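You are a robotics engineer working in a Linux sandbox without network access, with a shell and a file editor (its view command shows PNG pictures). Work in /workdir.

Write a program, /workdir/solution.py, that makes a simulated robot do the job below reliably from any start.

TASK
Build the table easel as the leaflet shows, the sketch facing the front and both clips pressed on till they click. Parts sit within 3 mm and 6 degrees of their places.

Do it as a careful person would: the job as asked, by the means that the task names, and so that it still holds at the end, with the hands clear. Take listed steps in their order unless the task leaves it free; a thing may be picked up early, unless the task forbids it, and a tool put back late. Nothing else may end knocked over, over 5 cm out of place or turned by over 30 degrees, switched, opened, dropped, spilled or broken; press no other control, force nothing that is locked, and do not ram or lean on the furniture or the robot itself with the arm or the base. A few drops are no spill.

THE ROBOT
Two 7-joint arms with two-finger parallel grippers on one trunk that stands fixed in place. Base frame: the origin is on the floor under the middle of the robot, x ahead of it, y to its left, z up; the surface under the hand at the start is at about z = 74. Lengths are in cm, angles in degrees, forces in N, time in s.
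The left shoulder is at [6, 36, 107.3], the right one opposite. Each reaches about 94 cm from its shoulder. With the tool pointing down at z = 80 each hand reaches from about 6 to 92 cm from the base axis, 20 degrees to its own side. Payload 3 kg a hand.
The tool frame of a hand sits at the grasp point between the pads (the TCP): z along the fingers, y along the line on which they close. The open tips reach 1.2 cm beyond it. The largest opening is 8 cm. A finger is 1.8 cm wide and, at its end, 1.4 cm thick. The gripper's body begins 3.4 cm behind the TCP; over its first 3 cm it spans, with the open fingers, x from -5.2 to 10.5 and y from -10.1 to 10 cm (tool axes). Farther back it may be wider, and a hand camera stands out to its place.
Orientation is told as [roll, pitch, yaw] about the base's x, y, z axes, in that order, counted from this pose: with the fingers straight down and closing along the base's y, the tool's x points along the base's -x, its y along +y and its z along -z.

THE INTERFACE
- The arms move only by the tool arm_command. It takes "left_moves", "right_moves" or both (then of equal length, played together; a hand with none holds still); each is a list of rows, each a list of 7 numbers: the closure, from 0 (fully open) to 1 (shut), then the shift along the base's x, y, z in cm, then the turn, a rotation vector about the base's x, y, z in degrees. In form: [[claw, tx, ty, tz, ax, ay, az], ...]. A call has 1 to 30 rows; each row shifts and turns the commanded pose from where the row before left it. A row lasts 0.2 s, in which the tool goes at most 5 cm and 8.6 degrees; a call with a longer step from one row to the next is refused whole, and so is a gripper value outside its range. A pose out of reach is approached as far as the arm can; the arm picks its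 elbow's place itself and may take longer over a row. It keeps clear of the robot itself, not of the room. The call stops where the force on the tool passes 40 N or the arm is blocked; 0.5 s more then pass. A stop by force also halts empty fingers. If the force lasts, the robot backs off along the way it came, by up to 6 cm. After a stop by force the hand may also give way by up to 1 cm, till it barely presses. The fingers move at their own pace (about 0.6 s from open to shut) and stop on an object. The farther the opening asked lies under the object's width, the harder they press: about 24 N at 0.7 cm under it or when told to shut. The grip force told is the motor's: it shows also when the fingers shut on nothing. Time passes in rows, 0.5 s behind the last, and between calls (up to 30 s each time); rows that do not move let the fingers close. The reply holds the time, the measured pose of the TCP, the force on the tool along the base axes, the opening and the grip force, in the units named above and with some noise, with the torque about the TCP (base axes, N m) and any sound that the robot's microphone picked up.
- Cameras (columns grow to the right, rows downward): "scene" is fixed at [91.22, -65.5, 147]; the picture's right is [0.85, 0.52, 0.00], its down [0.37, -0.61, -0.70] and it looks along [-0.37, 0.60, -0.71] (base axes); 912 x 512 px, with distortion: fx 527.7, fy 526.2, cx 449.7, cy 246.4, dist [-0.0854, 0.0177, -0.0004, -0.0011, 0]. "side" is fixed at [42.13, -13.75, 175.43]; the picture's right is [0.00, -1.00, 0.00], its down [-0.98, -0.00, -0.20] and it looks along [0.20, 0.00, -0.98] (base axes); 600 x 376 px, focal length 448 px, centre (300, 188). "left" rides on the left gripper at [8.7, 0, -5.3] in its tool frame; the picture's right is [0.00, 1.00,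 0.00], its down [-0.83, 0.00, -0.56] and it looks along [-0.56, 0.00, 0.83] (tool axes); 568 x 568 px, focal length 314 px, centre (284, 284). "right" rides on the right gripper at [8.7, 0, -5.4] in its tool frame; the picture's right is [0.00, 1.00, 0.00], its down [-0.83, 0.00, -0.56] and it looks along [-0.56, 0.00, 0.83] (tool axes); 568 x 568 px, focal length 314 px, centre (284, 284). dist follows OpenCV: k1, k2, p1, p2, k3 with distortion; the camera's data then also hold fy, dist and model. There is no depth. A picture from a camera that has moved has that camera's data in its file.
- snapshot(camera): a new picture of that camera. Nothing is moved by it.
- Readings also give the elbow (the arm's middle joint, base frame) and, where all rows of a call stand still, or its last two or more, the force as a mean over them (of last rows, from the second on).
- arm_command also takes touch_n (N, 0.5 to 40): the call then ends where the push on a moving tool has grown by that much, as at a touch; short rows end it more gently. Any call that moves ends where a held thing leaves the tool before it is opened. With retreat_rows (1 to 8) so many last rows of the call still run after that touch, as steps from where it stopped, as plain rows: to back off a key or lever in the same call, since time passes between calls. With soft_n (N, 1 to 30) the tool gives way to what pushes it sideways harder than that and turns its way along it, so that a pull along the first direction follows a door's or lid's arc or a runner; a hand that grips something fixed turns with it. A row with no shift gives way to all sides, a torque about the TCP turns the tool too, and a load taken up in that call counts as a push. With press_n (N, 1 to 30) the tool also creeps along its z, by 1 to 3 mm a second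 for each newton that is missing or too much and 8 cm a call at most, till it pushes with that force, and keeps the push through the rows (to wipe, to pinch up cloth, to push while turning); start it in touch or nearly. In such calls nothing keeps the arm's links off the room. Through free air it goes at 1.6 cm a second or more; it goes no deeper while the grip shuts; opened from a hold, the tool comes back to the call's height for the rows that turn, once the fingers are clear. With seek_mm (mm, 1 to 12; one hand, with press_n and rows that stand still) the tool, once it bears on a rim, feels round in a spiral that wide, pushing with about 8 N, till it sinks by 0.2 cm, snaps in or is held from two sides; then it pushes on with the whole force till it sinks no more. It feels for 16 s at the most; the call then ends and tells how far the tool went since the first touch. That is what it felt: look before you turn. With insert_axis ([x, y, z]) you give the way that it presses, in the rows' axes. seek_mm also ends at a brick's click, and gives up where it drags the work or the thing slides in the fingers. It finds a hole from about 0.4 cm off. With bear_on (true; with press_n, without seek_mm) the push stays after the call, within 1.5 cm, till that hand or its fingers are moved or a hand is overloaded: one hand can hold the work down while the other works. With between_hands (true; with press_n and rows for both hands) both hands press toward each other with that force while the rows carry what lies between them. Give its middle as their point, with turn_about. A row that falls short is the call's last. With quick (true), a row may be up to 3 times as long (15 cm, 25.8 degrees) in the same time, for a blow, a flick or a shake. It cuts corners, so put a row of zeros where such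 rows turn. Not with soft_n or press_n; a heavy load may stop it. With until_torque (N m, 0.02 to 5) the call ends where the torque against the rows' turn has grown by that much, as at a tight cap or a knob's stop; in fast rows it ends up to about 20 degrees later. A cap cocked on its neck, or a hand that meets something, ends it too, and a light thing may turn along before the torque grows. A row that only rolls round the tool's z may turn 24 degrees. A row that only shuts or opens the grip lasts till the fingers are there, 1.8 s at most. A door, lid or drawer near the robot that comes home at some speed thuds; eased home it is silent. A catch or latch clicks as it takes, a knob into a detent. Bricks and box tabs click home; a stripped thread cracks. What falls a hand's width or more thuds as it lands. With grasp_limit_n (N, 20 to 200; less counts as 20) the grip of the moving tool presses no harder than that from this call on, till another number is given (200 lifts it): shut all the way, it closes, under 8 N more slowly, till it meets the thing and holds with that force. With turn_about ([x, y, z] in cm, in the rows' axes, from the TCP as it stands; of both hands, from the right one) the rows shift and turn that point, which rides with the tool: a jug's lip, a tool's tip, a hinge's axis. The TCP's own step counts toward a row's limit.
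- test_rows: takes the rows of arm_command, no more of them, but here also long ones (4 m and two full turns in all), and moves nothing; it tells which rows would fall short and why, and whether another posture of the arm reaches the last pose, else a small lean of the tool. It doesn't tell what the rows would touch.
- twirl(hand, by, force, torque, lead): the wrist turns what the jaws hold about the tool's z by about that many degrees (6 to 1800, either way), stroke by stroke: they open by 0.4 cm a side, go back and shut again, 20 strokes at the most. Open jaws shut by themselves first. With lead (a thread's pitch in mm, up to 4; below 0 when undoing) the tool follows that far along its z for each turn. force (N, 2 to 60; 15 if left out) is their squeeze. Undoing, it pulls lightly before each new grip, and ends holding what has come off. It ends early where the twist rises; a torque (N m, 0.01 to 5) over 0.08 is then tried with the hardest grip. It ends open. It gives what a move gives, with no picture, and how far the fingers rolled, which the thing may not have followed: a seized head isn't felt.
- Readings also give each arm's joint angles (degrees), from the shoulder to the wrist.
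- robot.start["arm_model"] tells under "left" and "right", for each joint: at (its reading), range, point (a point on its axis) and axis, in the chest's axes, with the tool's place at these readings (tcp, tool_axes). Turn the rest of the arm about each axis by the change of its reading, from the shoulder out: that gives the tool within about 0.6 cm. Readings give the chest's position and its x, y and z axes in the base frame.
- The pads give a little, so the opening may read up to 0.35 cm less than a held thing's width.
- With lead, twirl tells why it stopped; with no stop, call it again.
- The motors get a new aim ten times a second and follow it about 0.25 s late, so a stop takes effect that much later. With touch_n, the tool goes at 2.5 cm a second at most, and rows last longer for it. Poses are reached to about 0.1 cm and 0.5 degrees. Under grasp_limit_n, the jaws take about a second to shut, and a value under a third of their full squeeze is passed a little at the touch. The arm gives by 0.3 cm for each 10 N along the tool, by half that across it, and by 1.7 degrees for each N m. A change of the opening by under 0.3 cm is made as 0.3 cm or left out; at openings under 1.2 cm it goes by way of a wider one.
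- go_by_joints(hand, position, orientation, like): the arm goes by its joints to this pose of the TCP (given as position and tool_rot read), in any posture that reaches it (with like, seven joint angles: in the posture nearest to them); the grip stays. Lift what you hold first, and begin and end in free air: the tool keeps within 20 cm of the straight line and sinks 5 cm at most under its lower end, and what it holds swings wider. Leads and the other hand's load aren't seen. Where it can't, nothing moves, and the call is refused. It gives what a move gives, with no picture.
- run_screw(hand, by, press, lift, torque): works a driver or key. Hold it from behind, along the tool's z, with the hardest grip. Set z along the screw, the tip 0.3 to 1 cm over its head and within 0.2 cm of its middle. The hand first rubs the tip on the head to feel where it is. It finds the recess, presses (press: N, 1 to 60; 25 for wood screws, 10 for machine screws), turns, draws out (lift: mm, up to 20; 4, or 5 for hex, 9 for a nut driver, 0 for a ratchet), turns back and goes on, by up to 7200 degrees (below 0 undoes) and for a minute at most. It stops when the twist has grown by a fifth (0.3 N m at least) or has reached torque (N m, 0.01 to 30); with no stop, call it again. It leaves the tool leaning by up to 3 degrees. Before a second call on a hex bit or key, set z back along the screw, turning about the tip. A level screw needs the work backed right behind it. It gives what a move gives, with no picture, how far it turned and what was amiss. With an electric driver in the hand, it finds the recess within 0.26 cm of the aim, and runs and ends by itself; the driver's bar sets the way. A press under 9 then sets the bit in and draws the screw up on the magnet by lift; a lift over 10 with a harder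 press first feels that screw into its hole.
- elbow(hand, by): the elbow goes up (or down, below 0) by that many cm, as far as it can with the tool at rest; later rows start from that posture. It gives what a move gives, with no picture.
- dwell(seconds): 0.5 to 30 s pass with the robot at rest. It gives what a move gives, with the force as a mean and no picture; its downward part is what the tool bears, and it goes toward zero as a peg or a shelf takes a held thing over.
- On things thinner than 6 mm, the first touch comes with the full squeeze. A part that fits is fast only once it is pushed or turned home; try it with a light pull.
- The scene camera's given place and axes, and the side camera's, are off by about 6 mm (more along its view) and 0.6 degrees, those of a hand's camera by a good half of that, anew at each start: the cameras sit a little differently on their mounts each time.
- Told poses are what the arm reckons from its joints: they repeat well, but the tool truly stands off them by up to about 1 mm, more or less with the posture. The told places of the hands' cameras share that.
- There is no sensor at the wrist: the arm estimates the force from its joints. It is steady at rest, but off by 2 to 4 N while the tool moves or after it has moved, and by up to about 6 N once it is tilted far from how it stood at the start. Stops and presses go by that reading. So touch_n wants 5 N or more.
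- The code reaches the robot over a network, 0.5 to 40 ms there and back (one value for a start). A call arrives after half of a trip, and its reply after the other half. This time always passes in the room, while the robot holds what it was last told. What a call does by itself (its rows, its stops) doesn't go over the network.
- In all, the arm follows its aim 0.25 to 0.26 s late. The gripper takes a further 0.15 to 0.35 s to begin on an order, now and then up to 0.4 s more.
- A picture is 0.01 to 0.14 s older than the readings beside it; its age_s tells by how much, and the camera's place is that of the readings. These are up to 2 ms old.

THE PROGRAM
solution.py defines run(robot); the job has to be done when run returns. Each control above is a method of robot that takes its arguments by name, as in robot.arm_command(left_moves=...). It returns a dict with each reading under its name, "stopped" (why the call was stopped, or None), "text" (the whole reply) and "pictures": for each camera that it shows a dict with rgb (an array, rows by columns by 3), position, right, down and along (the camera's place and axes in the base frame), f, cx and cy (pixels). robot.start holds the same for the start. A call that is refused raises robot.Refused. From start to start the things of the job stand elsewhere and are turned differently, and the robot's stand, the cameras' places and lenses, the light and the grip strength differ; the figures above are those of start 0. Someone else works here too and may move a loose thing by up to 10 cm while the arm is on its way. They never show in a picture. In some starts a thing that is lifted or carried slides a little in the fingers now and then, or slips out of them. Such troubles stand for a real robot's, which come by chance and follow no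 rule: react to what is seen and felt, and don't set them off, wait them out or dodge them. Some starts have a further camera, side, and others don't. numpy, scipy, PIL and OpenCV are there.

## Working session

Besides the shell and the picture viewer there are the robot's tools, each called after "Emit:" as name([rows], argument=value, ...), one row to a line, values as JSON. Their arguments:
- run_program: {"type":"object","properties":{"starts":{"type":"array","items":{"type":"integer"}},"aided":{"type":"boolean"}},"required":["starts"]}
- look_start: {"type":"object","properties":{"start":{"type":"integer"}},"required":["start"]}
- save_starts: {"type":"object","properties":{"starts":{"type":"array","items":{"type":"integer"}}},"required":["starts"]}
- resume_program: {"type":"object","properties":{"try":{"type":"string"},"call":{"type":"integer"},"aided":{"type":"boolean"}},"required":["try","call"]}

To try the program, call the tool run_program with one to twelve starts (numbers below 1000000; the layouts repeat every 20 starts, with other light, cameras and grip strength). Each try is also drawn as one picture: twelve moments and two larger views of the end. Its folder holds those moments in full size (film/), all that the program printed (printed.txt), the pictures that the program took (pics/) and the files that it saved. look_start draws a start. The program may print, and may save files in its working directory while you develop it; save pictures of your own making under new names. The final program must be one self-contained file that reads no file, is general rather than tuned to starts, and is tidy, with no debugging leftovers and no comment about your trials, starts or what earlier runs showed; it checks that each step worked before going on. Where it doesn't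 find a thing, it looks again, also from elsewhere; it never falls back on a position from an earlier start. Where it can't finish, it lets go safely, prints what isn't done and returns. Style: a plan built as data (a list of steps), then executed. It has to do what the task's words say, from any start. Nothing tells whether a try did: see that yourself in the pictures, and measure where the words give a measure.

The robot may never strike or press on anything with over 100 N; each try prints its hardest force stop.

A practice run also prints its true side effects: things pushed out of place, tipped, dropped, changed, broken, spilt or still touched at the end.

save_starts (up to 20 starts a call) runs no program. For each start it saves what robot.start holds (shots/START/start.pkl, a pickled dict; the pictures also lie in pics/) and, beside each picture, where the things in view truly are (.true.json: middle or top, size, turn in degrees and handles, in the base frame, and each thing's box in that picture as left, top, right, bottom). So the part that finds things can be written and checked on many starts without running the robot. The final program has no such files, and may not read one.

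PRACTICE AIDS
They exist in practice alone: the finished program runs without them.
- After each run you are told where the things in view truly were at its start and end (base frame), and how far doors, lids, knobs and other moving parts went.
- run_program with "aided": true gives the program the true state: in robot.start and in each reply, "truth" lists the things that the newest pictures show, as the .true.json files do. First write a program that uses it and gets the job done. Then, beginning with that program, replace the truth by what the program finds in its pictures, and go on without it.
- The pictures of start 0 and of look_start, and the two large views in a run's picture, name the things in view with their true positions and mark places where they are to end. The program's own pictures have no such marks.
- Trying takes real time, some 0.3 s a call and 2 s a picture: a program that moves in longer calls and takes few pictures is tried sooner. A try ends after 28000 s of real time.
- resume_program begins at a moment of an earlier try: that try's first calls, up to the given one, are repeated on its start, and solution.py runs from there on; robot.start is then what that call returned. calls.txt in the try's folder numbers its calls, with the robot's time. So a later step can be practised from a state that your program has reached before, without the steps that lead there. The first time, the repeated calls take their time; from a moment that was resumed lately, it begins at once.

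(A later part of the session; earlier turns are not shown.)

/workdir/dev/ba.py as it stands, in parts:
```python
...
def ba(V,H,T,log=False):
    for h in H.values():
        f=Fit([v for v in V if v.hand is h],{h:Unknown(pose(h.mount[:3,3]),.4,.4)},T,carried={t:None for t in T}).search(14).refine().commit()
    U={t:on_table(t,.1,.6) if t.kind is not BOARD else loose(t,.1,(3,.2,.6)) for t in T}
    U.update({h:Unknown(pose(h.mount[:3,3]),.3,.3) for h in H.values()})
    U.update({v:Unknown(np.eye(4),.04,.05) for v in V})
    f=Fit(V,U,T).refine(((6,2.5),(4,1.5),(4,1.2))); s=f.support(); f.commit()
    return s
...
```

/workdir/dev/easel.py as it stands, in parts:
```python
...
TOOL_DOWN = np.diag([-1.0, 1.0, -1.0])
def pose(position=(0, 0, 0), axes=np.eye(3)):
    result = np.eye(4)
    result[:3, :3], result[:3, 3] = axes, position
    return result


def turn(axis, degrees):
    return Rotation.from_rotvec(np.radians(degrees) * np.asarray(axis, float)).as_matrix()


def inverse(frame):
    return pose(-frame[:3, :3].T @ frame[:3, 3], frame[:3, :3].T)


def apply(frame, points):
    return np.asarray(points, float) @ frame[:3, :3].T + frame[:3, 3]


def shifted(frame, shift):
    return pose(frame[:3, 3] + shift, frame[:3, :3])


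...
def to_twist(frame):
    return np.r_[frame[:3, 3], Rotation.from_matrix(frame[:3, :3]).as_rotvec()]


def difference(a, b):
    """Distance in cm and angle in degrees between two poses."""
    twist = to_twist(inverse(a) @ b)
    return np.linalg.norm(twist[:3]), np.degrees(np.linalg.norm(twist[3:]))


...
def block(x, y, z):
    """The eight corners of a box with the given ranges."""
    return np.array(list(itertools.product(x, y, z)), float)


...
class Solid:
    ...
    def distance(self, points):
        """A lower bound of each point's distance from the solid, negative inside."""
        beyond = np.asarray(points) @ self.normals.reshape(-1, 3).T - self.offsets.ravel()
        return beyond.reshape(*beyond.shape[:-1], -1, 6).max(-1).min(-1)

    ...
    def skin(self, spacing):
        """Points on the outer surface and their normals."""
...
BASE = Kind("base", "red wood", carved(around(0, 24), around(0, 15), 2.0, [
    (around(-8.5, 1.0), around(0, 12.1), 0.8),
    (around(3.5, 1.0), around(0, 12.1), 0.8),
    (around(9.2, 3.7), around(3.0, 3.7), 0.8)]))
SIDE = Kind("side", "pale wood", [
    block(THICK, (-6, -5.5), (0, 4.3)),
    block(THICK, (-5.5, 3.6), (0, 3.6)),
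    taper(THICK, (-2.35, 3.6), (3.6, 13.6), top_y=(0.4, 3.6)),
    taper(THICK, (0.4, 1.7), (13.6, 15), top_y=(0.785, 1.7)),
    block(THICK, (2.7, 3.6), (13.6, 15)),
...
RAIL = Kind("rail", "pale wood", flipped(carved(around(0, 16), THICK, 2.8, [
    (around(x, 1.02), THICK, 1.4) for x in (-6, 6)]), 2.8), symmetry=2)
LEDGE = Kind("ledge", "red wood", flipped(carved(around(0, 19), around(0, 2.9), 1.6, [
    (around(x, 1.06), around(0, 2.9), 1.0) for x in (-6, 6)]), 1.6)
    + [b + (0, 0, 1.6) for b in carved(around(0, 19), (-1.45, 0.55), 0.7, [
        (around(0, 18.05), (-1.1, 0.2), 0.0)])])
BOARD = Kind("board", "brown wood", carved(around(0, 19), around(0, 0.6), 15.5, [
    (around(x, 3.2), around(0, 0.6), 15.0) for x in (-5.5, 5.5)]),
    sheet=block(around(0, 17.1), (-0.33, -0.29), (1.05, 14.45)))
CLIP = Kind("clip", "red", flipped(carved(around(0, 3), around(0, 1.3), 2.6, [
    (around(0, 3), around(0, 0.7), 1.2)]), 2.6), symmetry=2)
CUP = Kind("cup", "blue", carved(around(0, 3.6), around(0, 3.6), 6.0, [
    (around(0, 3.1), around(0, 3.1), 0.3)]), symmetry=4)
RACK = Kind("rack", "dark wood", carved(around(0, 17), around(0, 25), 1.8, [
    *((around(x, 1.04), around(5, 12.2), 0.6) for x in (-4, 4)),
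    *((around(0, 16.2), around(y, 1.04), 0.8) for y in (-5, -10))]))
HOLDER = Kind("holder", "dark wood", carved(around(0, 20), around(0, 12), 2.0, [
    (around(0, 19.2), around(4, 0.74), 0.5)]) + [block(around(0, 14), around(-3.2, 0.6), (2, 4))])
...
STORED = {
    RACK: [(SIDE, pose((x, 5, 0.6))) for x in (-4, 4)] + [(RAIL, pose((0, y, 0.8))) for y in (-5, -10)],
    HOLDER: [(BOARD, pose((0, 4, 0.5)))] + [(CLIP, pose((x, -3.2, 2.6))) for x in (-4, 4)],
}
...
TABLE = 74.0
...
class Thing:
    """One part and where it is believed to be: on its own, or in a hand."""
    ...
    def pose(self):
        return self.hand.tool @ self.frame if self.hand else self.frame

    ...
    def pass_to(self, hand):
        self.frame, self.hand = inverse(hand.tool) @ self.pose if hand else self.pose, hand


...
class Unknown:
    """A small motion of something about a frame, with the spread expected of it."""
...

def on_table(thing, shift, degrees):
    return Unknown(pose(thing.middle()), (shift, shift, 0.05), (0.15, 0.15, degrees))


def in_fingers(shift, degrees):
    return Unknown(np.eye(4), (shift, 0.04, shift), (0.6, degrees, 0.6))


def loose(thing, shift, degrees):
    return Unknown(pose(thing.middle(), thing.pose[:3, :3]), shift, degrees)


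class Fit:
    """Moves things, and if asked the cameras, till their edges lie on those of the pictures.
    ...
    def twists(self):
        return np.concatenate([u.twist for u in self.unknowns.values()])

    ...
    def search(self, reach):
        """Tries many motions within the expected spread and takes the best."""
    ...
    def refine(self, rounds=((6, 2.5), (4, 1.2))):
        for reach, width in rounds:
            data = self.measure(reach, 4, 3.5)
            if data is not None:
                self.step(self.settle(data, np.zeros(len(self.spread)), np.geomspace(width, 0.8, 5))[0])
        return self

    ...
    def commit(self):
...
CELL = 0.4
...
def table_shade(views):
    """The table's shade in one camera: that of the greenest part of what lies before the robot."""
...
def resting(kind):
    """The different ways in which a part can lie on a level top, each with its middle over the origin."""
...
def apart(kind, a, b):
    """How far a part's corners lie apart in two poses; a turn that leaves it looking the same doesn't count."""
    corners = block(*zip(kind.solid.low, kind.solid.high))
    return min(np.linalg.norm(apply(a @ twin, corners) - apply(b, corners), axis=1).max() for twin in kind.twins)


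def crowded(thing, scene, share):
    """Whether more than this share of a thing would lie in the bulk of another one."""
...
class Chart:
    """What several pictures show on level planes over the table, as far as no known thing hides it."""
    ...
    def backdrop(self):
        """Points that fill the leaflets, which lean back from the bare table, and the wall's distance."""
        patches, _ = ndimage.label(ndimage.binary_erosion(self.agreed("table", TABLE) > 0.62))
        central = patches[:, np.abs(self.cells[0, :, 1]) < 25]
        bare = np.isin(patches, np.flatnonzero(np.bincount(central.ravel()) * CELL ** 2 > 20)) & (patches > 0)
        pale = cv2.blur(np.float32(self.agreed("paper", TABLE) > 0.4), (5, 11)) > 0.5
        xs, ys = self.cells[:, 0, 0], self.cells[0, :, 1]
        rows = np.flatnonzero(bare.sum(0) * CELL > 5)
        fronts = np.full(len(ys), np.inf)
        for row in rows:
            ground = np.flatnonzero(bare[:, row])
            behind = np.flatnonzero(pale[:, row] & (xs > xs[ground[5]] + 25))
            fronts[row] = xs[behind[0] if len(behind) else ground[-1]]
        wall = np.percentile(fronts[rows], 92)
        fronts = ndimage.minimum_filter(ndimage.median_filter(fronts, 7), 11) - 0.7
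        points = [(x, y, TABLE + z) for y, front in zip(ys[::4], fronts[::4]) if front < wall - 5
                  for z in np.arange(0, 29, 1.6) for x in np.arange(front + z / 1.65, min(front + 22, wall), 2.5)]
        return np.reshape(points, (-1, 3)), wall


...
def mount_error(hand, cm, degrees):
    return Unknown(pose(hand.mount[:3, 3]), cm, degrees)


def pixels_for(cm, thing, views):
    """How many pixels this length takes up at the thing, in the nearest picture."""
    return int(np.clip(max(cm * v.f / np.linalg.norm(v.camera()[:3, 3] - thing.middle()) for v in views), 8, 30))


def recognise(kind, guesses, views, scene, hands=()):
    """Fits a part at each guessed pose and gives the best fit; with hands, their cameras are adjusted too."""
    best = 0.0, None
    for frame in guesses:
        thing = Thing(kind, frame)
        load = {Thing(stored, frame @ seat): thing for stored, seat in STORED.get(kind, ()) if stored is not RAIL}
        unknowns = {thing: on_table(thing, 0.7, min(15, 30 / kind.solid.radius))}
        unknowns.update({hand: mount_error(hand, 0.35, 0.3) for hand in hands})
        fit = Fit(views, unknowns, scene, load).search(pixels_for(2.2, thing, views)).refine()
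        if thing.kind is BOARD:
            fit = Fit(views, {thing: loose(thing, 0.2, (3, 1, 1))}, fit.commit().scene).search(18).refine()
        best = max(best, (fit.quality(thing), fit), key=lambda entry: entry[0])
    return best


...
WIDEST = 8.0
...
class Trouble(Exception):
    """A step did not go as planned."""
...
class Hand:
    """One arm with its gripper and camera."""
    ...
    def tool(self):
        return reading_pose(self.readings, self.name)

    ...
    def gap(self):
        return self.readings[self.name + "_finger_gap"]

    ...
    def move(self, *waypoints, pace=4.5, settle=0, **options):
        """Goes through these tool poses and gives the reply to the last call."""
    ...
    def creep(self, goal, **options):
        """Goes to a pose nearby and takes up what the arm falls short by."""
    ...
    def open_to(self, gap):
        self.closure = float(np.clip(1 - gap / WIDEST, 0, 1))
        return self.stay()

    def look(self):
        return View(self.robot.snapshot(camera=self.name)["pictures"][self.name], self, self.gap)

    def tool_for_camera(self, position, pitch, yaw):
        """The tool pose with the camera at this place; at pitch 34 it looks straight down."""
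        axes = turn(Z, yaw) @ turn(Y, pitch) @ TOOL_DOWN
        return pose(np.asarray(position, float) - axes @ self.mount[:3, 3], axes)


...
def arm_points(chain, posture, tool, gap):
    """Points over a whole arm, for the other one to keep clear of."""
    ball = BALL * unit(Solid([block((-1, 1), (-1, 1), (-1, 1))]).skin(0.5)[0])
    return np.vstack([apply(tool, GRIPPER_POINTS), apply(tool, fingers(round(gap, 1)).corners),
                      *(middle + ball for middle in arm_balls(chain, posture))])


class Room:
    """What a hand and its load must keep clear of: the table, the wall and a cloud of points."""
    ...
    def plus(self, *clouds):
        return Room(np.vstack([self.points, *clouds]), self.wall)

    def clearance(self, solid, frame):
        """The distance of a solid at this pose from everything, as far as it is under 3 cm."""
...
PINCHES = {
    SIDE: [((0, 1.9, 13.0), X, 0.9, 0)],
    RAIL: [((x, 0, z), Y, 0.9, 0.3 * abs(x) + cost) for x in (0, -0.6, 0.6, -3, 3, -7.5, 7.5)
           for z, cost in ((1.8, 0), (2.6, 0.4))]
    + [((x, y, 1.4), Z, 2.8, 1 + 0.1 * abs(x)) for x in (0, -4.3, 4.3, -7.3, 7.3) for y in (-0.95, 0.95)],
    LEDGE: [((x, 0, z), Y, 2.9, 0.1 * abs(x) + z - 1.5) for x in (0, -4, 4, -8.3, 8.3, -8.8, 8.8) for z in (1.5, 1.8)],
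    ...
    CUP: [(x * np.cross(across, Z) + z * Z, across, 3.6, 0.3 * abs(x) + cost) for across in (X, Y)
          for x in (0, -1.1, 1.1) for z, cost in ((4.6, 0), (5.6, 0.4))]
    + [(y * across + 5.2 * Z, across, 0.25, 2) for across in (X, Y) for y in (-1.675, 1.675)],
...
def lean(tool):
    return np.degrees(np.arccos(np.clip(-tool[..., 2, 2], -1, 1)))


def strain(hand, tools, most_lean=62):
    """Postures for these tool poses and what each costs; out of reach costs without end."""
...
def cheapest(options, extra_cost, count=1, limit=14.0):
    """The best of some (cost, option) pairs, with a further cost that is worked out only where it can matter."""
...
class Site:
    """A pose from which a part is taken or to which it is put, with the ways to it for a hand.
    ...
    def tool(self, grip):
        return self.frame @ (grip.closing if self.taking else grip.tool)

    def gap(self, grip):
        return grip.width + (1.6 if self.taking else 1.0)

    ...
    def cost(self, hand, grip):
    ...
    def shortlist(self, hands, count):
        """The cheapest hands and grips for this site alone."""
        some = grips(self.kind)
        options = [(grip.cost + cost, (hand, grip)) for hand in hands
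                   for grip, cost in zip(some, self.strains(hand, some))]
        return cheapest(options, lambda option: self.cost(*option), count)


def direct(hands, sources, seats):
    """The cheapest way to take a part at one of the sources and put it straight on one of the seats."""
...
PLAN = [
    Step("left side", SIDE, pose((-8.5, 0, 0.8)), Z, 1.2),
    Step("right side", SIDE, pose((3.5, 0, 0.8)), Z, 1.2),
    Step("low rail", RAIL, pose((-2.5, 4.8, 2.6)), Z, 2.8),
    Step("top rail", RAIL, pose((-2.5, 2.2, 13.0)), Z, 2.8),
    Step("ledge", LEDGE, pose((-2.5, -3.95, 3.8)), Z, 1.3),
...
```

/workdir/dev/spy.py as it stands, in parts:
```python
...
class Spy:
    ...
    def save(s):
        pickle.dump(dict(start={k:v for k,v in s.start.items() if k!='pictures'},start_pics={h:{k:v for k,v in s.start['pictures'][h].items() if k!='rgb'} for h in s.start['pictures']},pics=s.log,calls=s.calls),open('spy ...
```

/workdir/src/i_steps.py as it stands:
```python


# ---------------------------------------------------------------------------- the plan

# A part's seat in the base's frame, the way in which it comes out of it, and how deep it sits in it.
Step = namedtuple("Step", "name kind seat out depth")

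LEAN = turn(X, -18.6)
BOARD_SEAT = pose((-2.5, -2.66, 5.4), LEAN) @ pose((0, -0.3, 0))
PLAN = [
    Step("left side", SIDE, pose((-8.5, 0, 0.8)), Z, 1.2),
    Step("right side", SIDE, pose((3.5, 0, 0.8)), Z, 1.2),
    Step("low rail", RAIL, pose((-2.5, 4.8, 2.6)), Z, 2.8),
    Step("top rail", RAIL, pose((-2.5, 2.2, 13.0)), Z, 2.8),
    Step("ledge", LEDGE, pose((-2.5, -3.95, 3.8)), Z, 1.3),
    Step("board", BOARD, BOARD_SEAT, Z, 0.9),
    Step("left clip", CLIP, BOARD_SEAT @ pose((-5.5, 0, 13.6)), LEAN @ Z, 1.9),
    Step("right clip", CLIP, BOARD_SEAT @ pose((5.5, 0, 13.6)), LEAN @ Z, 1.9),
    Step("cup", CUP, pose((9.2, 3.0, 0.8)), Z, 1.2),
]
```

```bash
cd /workdir && python - <<'E'
p='src/h_grips.py'; s=open(p).read()
s=s.replace("((4.6, 0), (5.6, 0.4))]","((4.6, 0), (5.3, 0.3), (6.0, 0.8))]")
s+='''

def by_way_of(hands, source, seats, spots):
    """The cheapest pair of moves that sets the part down at one of the spots and takes it again."""
    firsts = source.shortlist(hands, 10)
    seconds = [(cost, hand, grip, seat) for seat in seats for cost, (hand, grip) in seat.shortlist(hands, 5)]
    if not (firsts and seconds and spots):
        return []
    downs = [Site(source.kind, spot, source.room, depth=0.5) for spot in spots]
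    ups = [Site(source.kind, spot, source.room, depth=0.5, taking=True) for spot in spots]
    putting = np.array([cost + strain(hand, [site.tool(grip) for site in downs])[1] for cost, (hand, grip) in firsts])
    taking = np.array([cost + strain(hand, [site.tool(grip) for site in ups])[1] for cost, hand, grip, _ in seconds])
    least = putting.min(0) + taking.min(0)
    chosen = {}

    def narrowness(i):
        down = cheapest(zip(putting[:, i], (first[1] for first in firsts)), lambda way: downs[i].cost(*way))
        up = down and cheapest(zip(taking[:, i], (second[1:3] for second in seconds)), lambda way: ups[i].cost(*way))
        chosen[i] = down and (*down[0][1], source, downs[i])
        return down[0][0] + up[0][0] - least[i] if up else np.inf
    return [(cost, chosen[i]) for cost, i in cheapest(zip(least, range(len(spots))), narrowness, limit=24)]
'''
open(p,'w').write(s)
p='src/e_find.py'; s=open(p).read()
s=s.replace("fronts = ndimage.minimum_filter(ndimage.median_filter(fronts, 7), 11) - 0.7","fronts = ndimage.minimum_filter(ndimage.grey_opening(ndimage.median_filter(fronts, 7), 31), 9) - 0.6")
a=s.index('def recognise(')
s=s[:a]+'''def recognise(kind, guesses, views, scene, load=(), hands=()):
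    """Fits a part with its load at each guessed pose; gives the best quality and its fit.

    The cameras of the given hands are adjusted too.
    """
    best = 0.0, None
    for frame in guesses:
        thing = Thing(kind, frame)
        unknowns = {thing: at_rest(thing, 0.7, min(15, 30 / kind.solid.radius))}
        unknowns.update({hand: mount_error(hand, 0.35, 0.3) for hand in hands})
        riders = {Thing(rider, frame @ seat): thing for rider, seat in load}
        fit = Fit(views, unknowns, scene, riders).search(pixels_for(2.2, thing, views)).refine()
        best = max(best, (fit.quality(thing), fit), key=lambda entry: entry[0])
    return best
'''
s=s.replace('''        return np.reshape(points, (-1, 3)), wall
''','''        return np.reshape(points, (-1, 3)), wall, self.cells[bare][:, :2]
''').replace('''"""Points that fill the leaflets, which lean back from the bare table, and the wall's distance."""''','''"""Points that fill the leaflets leaning at the back, the wall's distance, and the bare table's cells."""''')
open(p,'w').write(s)
p='src/d_fit.py'; s=open(p).read()
a=s.index('def on_table'); b=s.index('def in_fingers')
s=s[:a]+'''def at_rest(thing, shift, degrees):
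    """A part may have slid and turned on what it stands on; a thin one may lean in its slot."""
    if thing.pose[2, 2] < 0.9:
        return Unknown(pose(thing.middle()), (shift, shift, 0.05), (0.3, 0.3, degrees))
    leaning = np.where(thing.kind.solid.high[1::-1] < 0.7, min(degrees, 2), 0.12)
    return Unknown(thing.pose, (shift, shift, 0.04), (*leaning, degrees))


'''+s[b:]
open(p,'w').write(s)
E
sed -i 's/on_table(t,.1,.6) if t.kind is not BOARD else loose(t,.1,(3,.2,.6))/at_rest(t,.1,1.5)/' dev/ba.py
mv src/i_steps.py src/k_plan.py
cat > src/i_bench.py <<'E'


# ---------------------------------------------------------------------------- the bench

KIT = {BASE: 1, RACK: 1, HOLDER: 1, SIDE: 2, BOARD: 1, CLIP: 2, LEDGE: 1, RAIL: 2, CUP: 1}
# Camera places for the left hand, with pitch and yaw; the right hand's are their mirror images.
LOOKOUTS = [((40, 26, 119), 24, 0), ((60, 24, 119), 24, 0), ((56, 32, 115), 12, -85), ((54, 14, 115), 15, 65)]
MORE_LOOKOUTS = [((34, 18, 116), 34, -35), ((70, 17, 118), 8, 0), ((48, 42, 117), 22, -45)]
CONFIRMED = 0.5
ABOUT_TURN = pose(axes=turn(Z, 180))


class Bench:
    """The table, what is known of the things on it, and the two hands that look at them."""

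    def __init__(self, robot):
        readings = dict(robot.start)
        self.hands = [Hand(robot, name, readings) for name in ("left", "right")]
        self.things, self.seated = [], {}
        self.backdrop, self.wall, self.bare = np.zeros((0, 3)), np.inf, np.zeros((0, 2))

    def all_of(self, kind):
        return [thing for thing in self.things if thing.kind is kind]

    @property
    def base(self):
        if not self.all_of(BASE):
            raise Trouble("the base is not to be seen")
        return self.all_of(BASE)[0]

    def other(self, hand):
        return self.hands[hand is self.hands[0]]

    def held(self, hand):
        return next((thing for thing in self.things if thing.hand is hand), None)

    # ---- moving about

    def room(self, *without):
        clouds = [apply(t.pose, t.kind.outline) for t in self.things if t not in without]
        return Room(np.vstack([self.backdrop, *clouds]), self.wall)

    def travel(self, hand, goal):
        thing, other = self.held(hand), self.other(hand)
        room = self.room(thing).plus(arm_points(other.chain, other.posture, other.tool, other.gap))
        route = room.route(hand, goal, hand.gap, thing and (thing.kind.solid, thing.frame))
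        if route is None:
            raise Trouble(f"there is no clear way for the {hand.name} hand")
        stopped = hand.move(*route, settle=1)["stopped"]
        if stopped or difference(hand.tool, goal) > (1.0,):
            raise Trouble(f"the {hand.name} hand did not arrive ({stopped or 'out of reach'})")

    def park(self, hand):
        goal = pose((38, 43 * hand.outward, 112), TOOL_DOWN)
        if difference(hand.tool, goal)[0] > 3:
            self.travel(hand, goal)

    # ---- looking

    def survey(self):
        """Looks the table over from above, adjusts the cameras and finds everything."""
        for hand in self.hands:
            hand.move(shifted(hand.tool, Z * (113 - hand.tool[2, 3])))
        views = self.look_round(LOOKOUTS)
        for hand in self.hands:
            hand.table_shade = table_shade([view for view in views if view.hand is hand])
        self.take_stock(views, self.hands)
        if self.missing():
            views += self.look_round(MORE_LOOKOUTS)
            self.take_stock(views, self.hands)
        unknowns = {thing: at_rest(thing, 0.15, 1) for thing in self.things}
        unknowns.update({hand: mount_error(hand, 0.2, 0.2) for hand in self.hands})
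        unknowns.update({view: Unknown(np.eye(4), 0.04, 0.05) for view in views})
        Fit(views, unknowns, self.things).refine(((6, 2.5), (4, 1.5), (4, 1.2))).commit()
        self.backdrop, self.wall, self.bare = Chart(views, self.things).backdrop()

    def look_round(self, lookouts):
        views = []
        for (x, y, z), pitch, yaw in lookouts:
            for hand in self.hands:
                hand.move(hand.tool_for_camera((x, y * hand.outward, z), pitch, yaw * hand.outward))
            views += [hand.look() for hand in self.hands]
        return views

    def missing(self):
        return [kind for kind, count in KIT.items() for _ in range(count - len(self.all_of(kind)))]

    def take_stock(self, views, hands=()):
        """Looks in these pictures for all that is missing."""
        for kind in self.missing():
            load = [(rider, seat) for rider, seat in STORED.get(kind, ()) if rider is not RAIL]
            adjusted = hands if kind is BASE else ()
            for guesses in self.guesses(kind, views):
                quality, fit = recognise(kind, guesses, views, self.things, load, adjusted)
                if quality > CONFIRMED:
                    self.things.append(fit.commit().things[0])
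                    note("found", kind.name, quality, fit.things[0].middle())
                    break

    def guesses(self, kind, views):
        """Lists of poses to try, the likeliest first: the part's usual places, then anywhere."""
        seats = [stand.pose @ seat for stand in self.things for stored, seat in STORED.get(stand.kind, ())
                 if stored is kind]
        seats += [seat @ ABOUT_TURN for seat in seats if len(kind.twins) == 1]
        seats += [self.base.pose @ step.seat for step in PLAN if step.kind is kind and self.all_of(BASE)]
        yield [seat for seat in seats if not crowded(Thing(kind, seat), self.all_of(kind), 0.3)]
        chart, ways = Chart(views, self.things), resting(kind)
        yield chart.guesses(kind, ways[:1], [TABLE], 8) + chart.guesses(kind, ways[1:] * (kind in PINCHES), [TABLE], 6)

    def relocate(self, thing, view):
        """Corrects a part's pose from a close picture; tells whether it is still there."""
        unknowns = {thing: at_rest(thing, 0.5, 3)}
        fit = Fit([view], unknowns, self.things).search(pixels_for(1.5, thing, [view])).refine()
        quality = fit.quality(thing)
        note("relocate", thing.kind.name, quality, fit.support()[thing], fit.twists()[:3], np.degrees(fit.twists()[3:]))
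        if quality > CONFIRMED:
            fit.commit()
        return quality > CONFIRMED

    def measure(self, view, thing, roughly=False):
        """Measures the easel and, in the same picture, a part in the fingers or just let go of."""
        base, scale = self.base, 4 if roughly else 1
        riders = {part: base for part in self.seated.values()}
        unknowns = {base: at_rest(base, 0.12 * scale, 0.4 * scale)}
        unknowns[thing] = in_fingers(0.1 * scale, scale) if thing.hand else loose(thing, 0.05 * scale, 0.5 * scale)
        if roughly:
            Fit([view], {base: unknowns[base]}, self.things, riders).search(20).commit()
            Fit([view], {thing: unknowns[thing]}, self.things).search(24).commit()
        unknowns.update({part: at_rest(part, 0.04, 0.5) for part in riders})
        fit = Fit([view], unknowns, self.things, riders).refine(((8, 3), (4, 1.5), (4, 1.2)))
        support = fit.support()
        fit.commit()
        note("measure", *((t.kind.name, support[t]) for t in support))
        return support[base][0], support[thing][0]

    def seat(self, step):
        """Where a part has to go: its place in the plan, moved as the parts that bear it are."""
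        seat = self.base.pose @ step.seat
        points, nominal, actual = apply(seat, step.kind.outline), [], []
        for place, bearer in [(self.base.pose, self.base)] + [(self.base.pose @ done.seat, part) for done, part in
                                                            ((s, self.seated[s.name]) for s in PLAN if s.name in self.seated)]:
            if bearer is not self.seated.get(step.name):
                twin = min(bearer.kind.twins, key=lambda twin: difference(bearer.pose @ twin, place)[1])
                near = points[bearer.kind.solid.distance(apply(inverse(place), points)) < 0.3]
                nominal.append(near)
                actual.append(apply(bearer.pose @ twin @ inverse(place), near))
        nominal, actual = np.vstack(nominal), np.vstack(actual)
        spin = Rotation.align_vectors(actual - actual.mean(0), nominal - nominal.mean(0))[0].as_matrix()
        return pose(actual.mean(0), spin) @ pose(-nominal.mean(0)) @ seat

    def spots(self, thing):
        """Poses on the bare table at which a part could be set down."""
        room, bare = self.room(thing), cKDTree(self.bare)
        tall = cKDTree(room.points[room.points[:, 2] > TABLE + 3, :2])
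        middles = sorted(self.bare[::23], key=lambda at: 0.15 * np.linalg.norm(at - (55, 0)) - min(tall.query(at)[0], 18))
        chosen, spots = [], []
        for middle in middles:
            if len(spots) < 200 and all(np.linalg.norm(middle - other) > 6 for other in chosen):
                frames = [pose((*middle, TABLE), turn(Z, yaw)) @ resting(thing.kind)[0]
                          for yaw in range(0, 360 // len(thing.kind.twins), 22)]
                rim = block(*zip(thing.kind.solid.low - 1.5, thing.kind.solid.high + 1.5))
                frames = [frame for frame in frames
                          if bare.query(apply(frame, np.vstack([rim, thing.kind.skin[::9]]))[:, :2])[0].max() < CELL
                          and room.clearance(thing.kind.solid, shifted(frame, Z)) > 0.99]
                chosen += [middle] * bool(frames)
                spots += frames
        return spots
E
cat > src/j_work.py <<'E'


# ---------------------------------------------------------------------------- handling the parts

class Builder(Bench):
    """Carries out the steps of the plan."""

    def do(self, step):
        for _ in range(4):
            hand, grip, source, target = self.choose(step)
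            thing = min(self.all_of(step.kind), key=lambda part: apart(step.kind, part.pose, source.frame))
            note("way", step.name, hand.name, grip.tool[:3, 3], grip.width, lean(source.tool(grip)), lean(target.tool(grip)))
            self.park(self.other(hand))
            self.take(hand, thing, grip, source)
            if target.depth == step.depth:
                return self.put_in(hand, thing, grip, target, step)
            self.set_down(hand, thing, grip, target)

    def choose(self, step):
        """The hand and grip for the next move of a step, and the sites from which and to which it goes."""
        ways, plans = [], []
        for thing in self.all_of(step.kind):
            if thing not in self.seated.values():
                room, out = self.room(thing), self.base.pose[:3, :3] @ step.out
                source = Site(step.kind, thing.pose, room, taking=True)
                seats = [Site(step.kind, self.seat(step) @ twin, room, out, step.depth) for twin in step.kind.twins]
                ways += direct(self.hands, [source], seats)
                plans.append((thing, source, seats))
        if not ways:
            for thing, source, seats in plans:
                ways += by_way_of(self.hands, source, seats, self.spots(thing))
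        if not ways:
            raise Trouble("no grip leads from where the part is to its seat")
        return min(ways, key=lambda way: way[0])[1]

    def take(self, hand, thing, grip, site):
        _, empty, loaded = site.ways(grip)
        planned = site.tool(grip)
        hand.closure = 1 - site.gap(grip) / WIDEST
        self.travel(hand, empty[-1])
        if not self.relocate(thing, hand.look()) or apart(thing.kind, thing.pose, site.frame) > 1.0:
            raise Trouble("the part has been moved")
        goal = thing.pose @ grip.closing
        hand.move(goal @ inverse(planned) @ empty[-1], goal @ pose((0, 0, -3.5)), pace=3)
        reply = hand.move(goal, pace=0.5, touch_n=8, settle=1)
        if reply["stopped"] or not self.relocate(thing, hand.look()):
            raise Trouble("the fingers did not get round the part")
        hand.creep(thing.pose @ grip.closing)
        hand.open_to(0)
        note("gripped", hand.gap, hand.readings[hand.name + "_grip_force"], hand.force)
        if abs(hand.gap - grip.width) > 0.45:
            raise Trouble("the fingers did not close on the part")
        thing.frame, thing.hand = inverse(grip.tool), hand
        shift = hand.tool[:3, 3] - planned[:3, 3]
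        hand.move(shifted(hand.tool, loaded[0][:3, 3] - planned[:3, 3]), pace=0.6)
        hand.move(*(shifted(tool, shift) for tool in loaded[1:]), pace=3)

    def check_hold(self, hand, grip):
        if abs(hand.gap - grip.width) > 0.45:
            raise Trouble("the part slipped out")

    def put_in(self, hand, thing, grip, site, step):
        _, empty, loaded = site.ways(grip)
        twin = min(step.kind.twins, key=lambda twin: difference(self.seat(step) @ twin, site.frame)[1])

        def tool_at(height):
            return shifted(self.seat(step) @ twin, site.out * height) @ inverse(thing.frame)

        def miss(height):
            return to_twist(inverse(shifted(self.seat(step), site.out * height)) @ thing.pose @ inverse(twin)) * (1, 1, 1, 57.3, 57.3, 57.3)
        self.travel(hand, loaded[-1])
        self.check_hold(hand, grip)
        self.measure(hand.look(), thing, roughly=True)
        note("in hand", to_twist(thing.frame @ grip.tool) * (1, 1, 1, 57.3, 57.3, 57.3))
        change = tool_at(step.depth + 0.4) @ inverse(loaded[0])
        hand.move(change @ loaded[-1], tool_at(step.depth + 0.8), pace=1.5)
        for height in (0.4, 0.2):
            hand.creep(tool_at(step.depth + height))
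            self.measure(hand.look(), thing)
            note("miss", miss(step.depth + height))
        hand.creep(tool_at(step.depth + 0.1))
        note("miss", miss(step.depth + 0.1), hand.force)
        reply = hand.move(tool_at(-0.2), pace=0.12, touch_n=7, settle=1)
        note("down", reply["stopped"], miss(0), hand.force, sounds(reply))
        if step.kind is CLIP:
            reply = hand.move(tool_at(-1.0), pace=0.1, touch_n=30, settle=1)
            note("pressed", reply["stopped"], miss(0), hand.force, sounds(reply))
        self.measure(hand.look(), thing, roughly=True)
        note("seated", miss(0))
        self.let_go(hand, thing, grip, site)
        self.measure(hand.look(), thing, roughly=True)
        note("released", miss(0))
        if apart(step.kind, thing.pose, self.seat(step)) > 0.3:
            raise Trouble("the part is not in its seat")
        self.seated[step.name] = thing

    def let_go(self, hand, thing, grip, site):
        thing.pass_to(None)
        hand.open_to(site.gap(grip))
        back = inverse(site.tool(grip)) @ site.ways(grip)[1][-1]
        hand.move(hand.tool @ pose((0, 0, -2.5)), pace=0.8)
        hand.move(hand.tool @ pose((0, 0, 2.5)) @ back, pace=3, settle=1)

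    def set_down(self, hand, thing, grip, site):
        _, empty, loaded = site.ways(grip)
        self.travel(hand, loaded[-1])
        self.check_hold(hand, grip)
        Fit([hand.look()], {thing: in_fingers(0.4, 4)}, self.things).search(24).refine().commit()
        goal = site.frame @ inverse(thing.frame)
        hand.move(shifted(goal, 0.9 * Z), pace=2)
        hand.move(shifted(goal, -0.2 * Z), pace=0.15, touch_n=6, settle=1)
        self.let_go(hand, thing, grip, site)
        thing.frame = site.frame
        if not self.relocate(thing, hand.look()):
            raise Trouble("the part did not stay where it was set down")
E
cat >> src/k_plan.py <<'E'


def sounds(reply):
    return {k: v for k, v in reply.items() if "sound" in k or "heard" in k}


def note(*a):
    pass


def run(robot):
    builder = Builder(robot)
    builder.survey()
    for step in PLAN:
        builder.do(step)
    for hand in builder.hands:
        builder.park(hand)
E
dev/build.sh; cat > dev/devrun.py <<'E'
import sys,time,traceback; sys.path.insert(0,'/workdir/dev')
import easel, numpy as np
from spy import Spy
def fmt(a):
    if isinstance(a,np.ndarray): return '['+' '.join(fmt(x) for x in a)+']'
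    if isinstance(a,(float,np.floating)): return f'{a:.2f}'.replace('-0.00','0').rstrip('0').rstrip('.') or '0'
    if isinstance(a,(tuple,list)): return '('+' '.join(fmt(x) for x in a)+')'
    return str(a)
def run(robot,f=None):
    robot=Spy(robot); log=open('log.txt','w'); t0=time.time()
    def note(*a):
        log.write(f'{robot.n} {robot.last["t"]:.0f}s '+' '.join(fmt(x) for x in a)+'\n'); log.flush()
    easel.note=note
    try: (f or easel.run)(robot)
    except Exception: note(traceback.format_exc()); print(traceback.format_exc()[-300:])
    finally:
        note('real',time.time()-t0); robot.save()
E
cat > solution.py <<'E'
import sys; sys.path.insert(0,'/workdir/dev')
from devrun import run
E
```

```text
(no output)
```

Emit:
run_program(starts=[17], aided=true)

```text
start 17: the program ran to its end; ended at 78 s after 53 calls; force stops 0; side effects: none; picture: runs/009_start17/film.png
truly, at the start (base frame, cm): easel base middle [63.1, 0.3, 75.0], turned -87.0 degrees; easel side middle [68.9, 29.2, 82.1], turned -89.0 degrees; easel side middle [69.1, 21.2, 82.1], turned -89.0 degrees; cross rail middle [45.7, 22.6, 75.4], turned -99.0 degrees; cross rail middle [54.0, 24.8, 76.2], turned -89.0 degrees; pencil ledge middle [41.5, -1.2, 75.1], turned 96.0 degrees; drawing board middle [66.2, -26.7, 82.2], turned -86.0 degrees; stump cup middle [48.6, -0.9, 77.0], turned -173.0 degrees; board clip middle [58.7, -23.2, 77.9], turned -86.0 degrees; board clip middle [59.3, -31.2, 77.9], turned -86.0 degrees; slotted rack middle [64.0, 25.0, 74.9], turned -89.0 degrees; board holder middle [62.2, -26.9, 76.0], turned -86.0 degrees; easel leaflet middle [89.9, 13.3, 87.3], turned -89.0 degrees; eraser pack middle [72.0, -47.0, 74.9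], turned -83.0 degrees
truly, at the end (base frame, cm): easel base middle [63.1, 0.3, 75.0], turned -87.0 degrees; easel side middle [68.9, 29.2, 82.1], turned -89.0 degrees; easel side middle [62.6, 8.8, 82.3], turned -87.0 degrees; cross rail middle [45.7, 22.6, 75.4], turned -99.0 degrees; cross rail middle [54.0, 24.8, 76.2], turned -89.0 degrees; pencil ledge middle [41.5, -1.2, 75.1], turned 96.0 degrees; drawing board middle [66.2, -26.7, 82.2], turned -86.0 degrees; stump cup middle [48.6, -0.9, 77.0], turned -173.0 degrees; board clip middle [58.7, -23.2, 77.9], turned -86.0 degrees; board clip middle [59.3, -31.2, 77.9], turned -86.0 degrees; slotted rack middle [64.0, 25.0, 74.9], turned -89.0 degrees; easel leaflet middle [89.9, 13.3, 87.3], turned -89.0 degrees; board holder middle [62.2, -26.9, 76.0], turned -86.0 degrees; brown mailer left front ear middle [46.1, -57.9, 74.1], turned to -0.0 degrees (shut 90.0, open 0.0); brown mailer left inner wall middle [54.6, -51.6, 74.1], turned to 0.0 degrees (shut 90.0, open 0.0); brown mailer left wall top middle [54.6, -54.5, 74.1], turned to 0.0 degrees (shut 90.0, open 0.0)
truly, parts that move: brown mailer left inner wall turns from 90 (shut) to 0 (open) degrees: 0 at the start, 0 to 0 on the way, 0 at the end; brown mailer left wall top turns from 90 (shut) to 0 (open) degrees: 0 at the start, 0 to 0 on the way, 0 at the end; brown mailer left outer wall turns from 90 (shut) to 0 (open) degrees: -0 at the start, -0 to -0 on the way, -0 at the end; brown mailer left front ear turns from 90 (shut) to 0 (open) degrees: -0 at the start, -0 to -0 on the way, -0 at the end
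 "/workdir/dev/easel.py", line 1351, in do
    return self.put_in(hand, thing, grip, target, step)
           ~~~~~~~~~~~^^^^^^^^^^^^^^^^^^^^^^^^^^^^^^^^^
  File "/workdir/dev/easel.py", line 1429, in put_in
    raise Trouble("the part is not in its seat")
easel.Trouble: the part is not in its seat
```

```bash
cd /workdir; ls; ls src dev runs; wc -l src/*; cat runs/009_start17/log.txt; cat runs/009_start17/printed.txt; cat runs/009_start17/calls.txt | cut -c1-200 | tail -60
```

```text
dev
pics
runs
shots
solution.py
src
start0
tmp
dev:
__pycache__
ba.py
basic.py
build.sh
devrun.py
dims.py
easel.py
rect.py
sheet.py
spy.py
tools.py

runs:
002_start1
003_start1
004_start3
005_start1
006_start1
007_start0
007_start1
007_start2
007_start3
007_start4
007_start5
007_start6
007_start7
007_start8
007_start9
008_start10
008_start11
008_start12
008_start2
008_start6
008_start9
009_start17

src:
a_geometry.py
b_parts.py
c_view.py
d_fit.py
e_find.py
f_arm.py
g_room.py
h_grips.py
i_bench.py
j_work.py
k_plan.py
  184 src/a_geometry.py
   57 src/b_parts.py
  120 src/c_view.py
  224 src/d_fit.py
  149 src/e_find.py
  164 src/f_arm.py
  115 src/g_room.py
  155 src/h_grips.py
  167 src/i_bench.py
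  115 src/j_work.py
   37 src/k_plan.py
 1487 total
20 22s found base 0.94 [63.18 0.2 74.96]
20 22s found rack 0.75 [64.02 25.02 74.87]
20 22s found holder 0.88 [62.27 -27.03 76.04]
20 22s found side 0.91 [69.15 21.12 82.06]
20 22s found side 0.87 [68.96 29.13 82.04]
20 22s found board 0.9 [66.35 -26.74 82.31]
20 22s found clip 0.83 [58.79 -23.28 77.94]
20 22s found clip 0.79 [59.33 -31.19 77.95]
20 22s found ledge 0.72 [41.62 -1.3 75.15]
20 22s found rail 0.96 [53.98 24.77 76.17]
20 22s found rail 0.89 [45.69 22.49 75.38]
20 22s found cup 0.68 [48.76 -1.01 77.07]
20 22s way left side left [0 1.9 13] 0.9 0.03 0.13
24 53s relocate side 0.89 (0.93 130) [0.05 -0.05 0.01] [0.02 -0.1 0.27]
27 56s relocate side 0.87 (0.91 219) [-0.02 0.04 0.04] [0.09 0.01 -0.21]
31 60s gripped 0.87 23.5 [0.1 1 0.2]
35 64s measure (base (0.9 425)) (side (0.89 224))
35 64s in hand [-0.05 -0.05 0 0.15 0.02 0.03]
40 67s measure (base (0.93 359)) (side (0.88 224))
40 67s miss [-0.1 -0.06 0.05 -0.03 0.07 -0.38]
44 70s measure (base (0.93 371)) (side (0.89 224))
44 70s miss [0.05 0.01 0.01 0.08 0.03 0.1]
47 73s miss [0.05 0.03 0.06 0.08 0.03 0.1] [1.1 0.3 -0.3]
48 75s down stopped in row 5 (left hand): the force on the tool changed by as much as was asked; the commanded pose now lies on the row's line, as far along as the tool got [0.06 0.04 1.28 0.08 0.03 0.1] [0.9 0.3 0.8] {}
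49 75s measure (base (0.91 364)) (side (0.89 226))
49 75s seated [0.03 0.02 1.28 0 -0.02 0.1]
53 78s measure (base (0.9 451)) (side (0.71 128))
53 78s released [0.01 -0.27 1.14 -0.63 -0.01 0.36]
53 78s Traceback (most recent call last):
  File "/workdir/dev/devrun.py", line 14, in run
    try: (f or easel.run)(robot)
         ~~~~~~~~~~~~~~~~^^^^^^^
  File "/workdir/dev/easel.py", line 1485, in run
    builder.do(step)
    ~~~~~~~~~~^^^^^^
  File "/workdir/dev/easel.py", line 1351, in do
    return self.put_in(hand, thing, grip, target, step)
           ~~~~~~~~~~~^^^^^^^^^^^^^^^^^^^^^^^^^^^^^^^^^
  File "/workdir/dev/easel.py", line 1429, in put_in
    raise Trouble("the part is not in its seat")
easel.Trouble: the part is not in its seat

53 78s real 103.02
 "/workdir/dev/easel.py", line 1351, in do
    return self.put_in(hand, thing, grip, target, step)
           ~~~~~~~~~~~^^^^^^^^^^^^^^^^^^^^^^^^^^^^^^^^^
  File "/workdir/dev/easel.py", line 1429, in put_in
    raise Trouble("the part is not in its seat")
easel.Trouble: the part is not in its seat

1 0.1 s snapshot
2 0.1 s snapshot
3 1.2 s arm_command
4 2.1 s arm_command
5 3.4 s arm_command
6 4.9 s arm_command
7 4.9 s snapshot
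8 5.0 s snapshot
9 6.5 s arm_command
10 8.0 s arm_command
11 8.0 s snapshot
12 8.1 s snapshot
13 10.8 s arm_command
14 13.6 s arm_command
15 13.6 s snapshot
16 13.6 s snapshot
17 18.0 s arm_command
18 22.3 s arm_command
19 22.3 s snapshot
20 22.3 s snapshot
21 43.5 s arm_command
22 50.1 s arm_command
23 52.8 s arm_command
24 52.8 s snapshot
25 53.8 s arm_command
26 56.0 s arm_command
27 56.1 s snapshot
28 57.0 s arm_command
29 58.0 s arm_command
30 58.9 s arm_command
31 60.0 s arm_command
32 61.3 s arm_command
33 62.0 s arm_command
34 63.7 s arm_command
35 63.7 s snapshot
36 64.7 s arm_command
37 65.6 s arm_command
38 66.5 s arm_command
39 67.4 s arm_command
40 67.5 s snapshot
41 68.5 s arm_command
42 69.3 s arm_command
43 70.3 s arm_command
44 70.3 s snapshot
45 71.2 s arm_command
46 72.2 s arm_command
47 73.1 s arm_command
48 74.6 s arm_command
49 74.6 s snapshot
50 75.8 s arm_command
51 77.1 s arm_command
52 78.2 s arm_command
53 78.2 s snapshot
```

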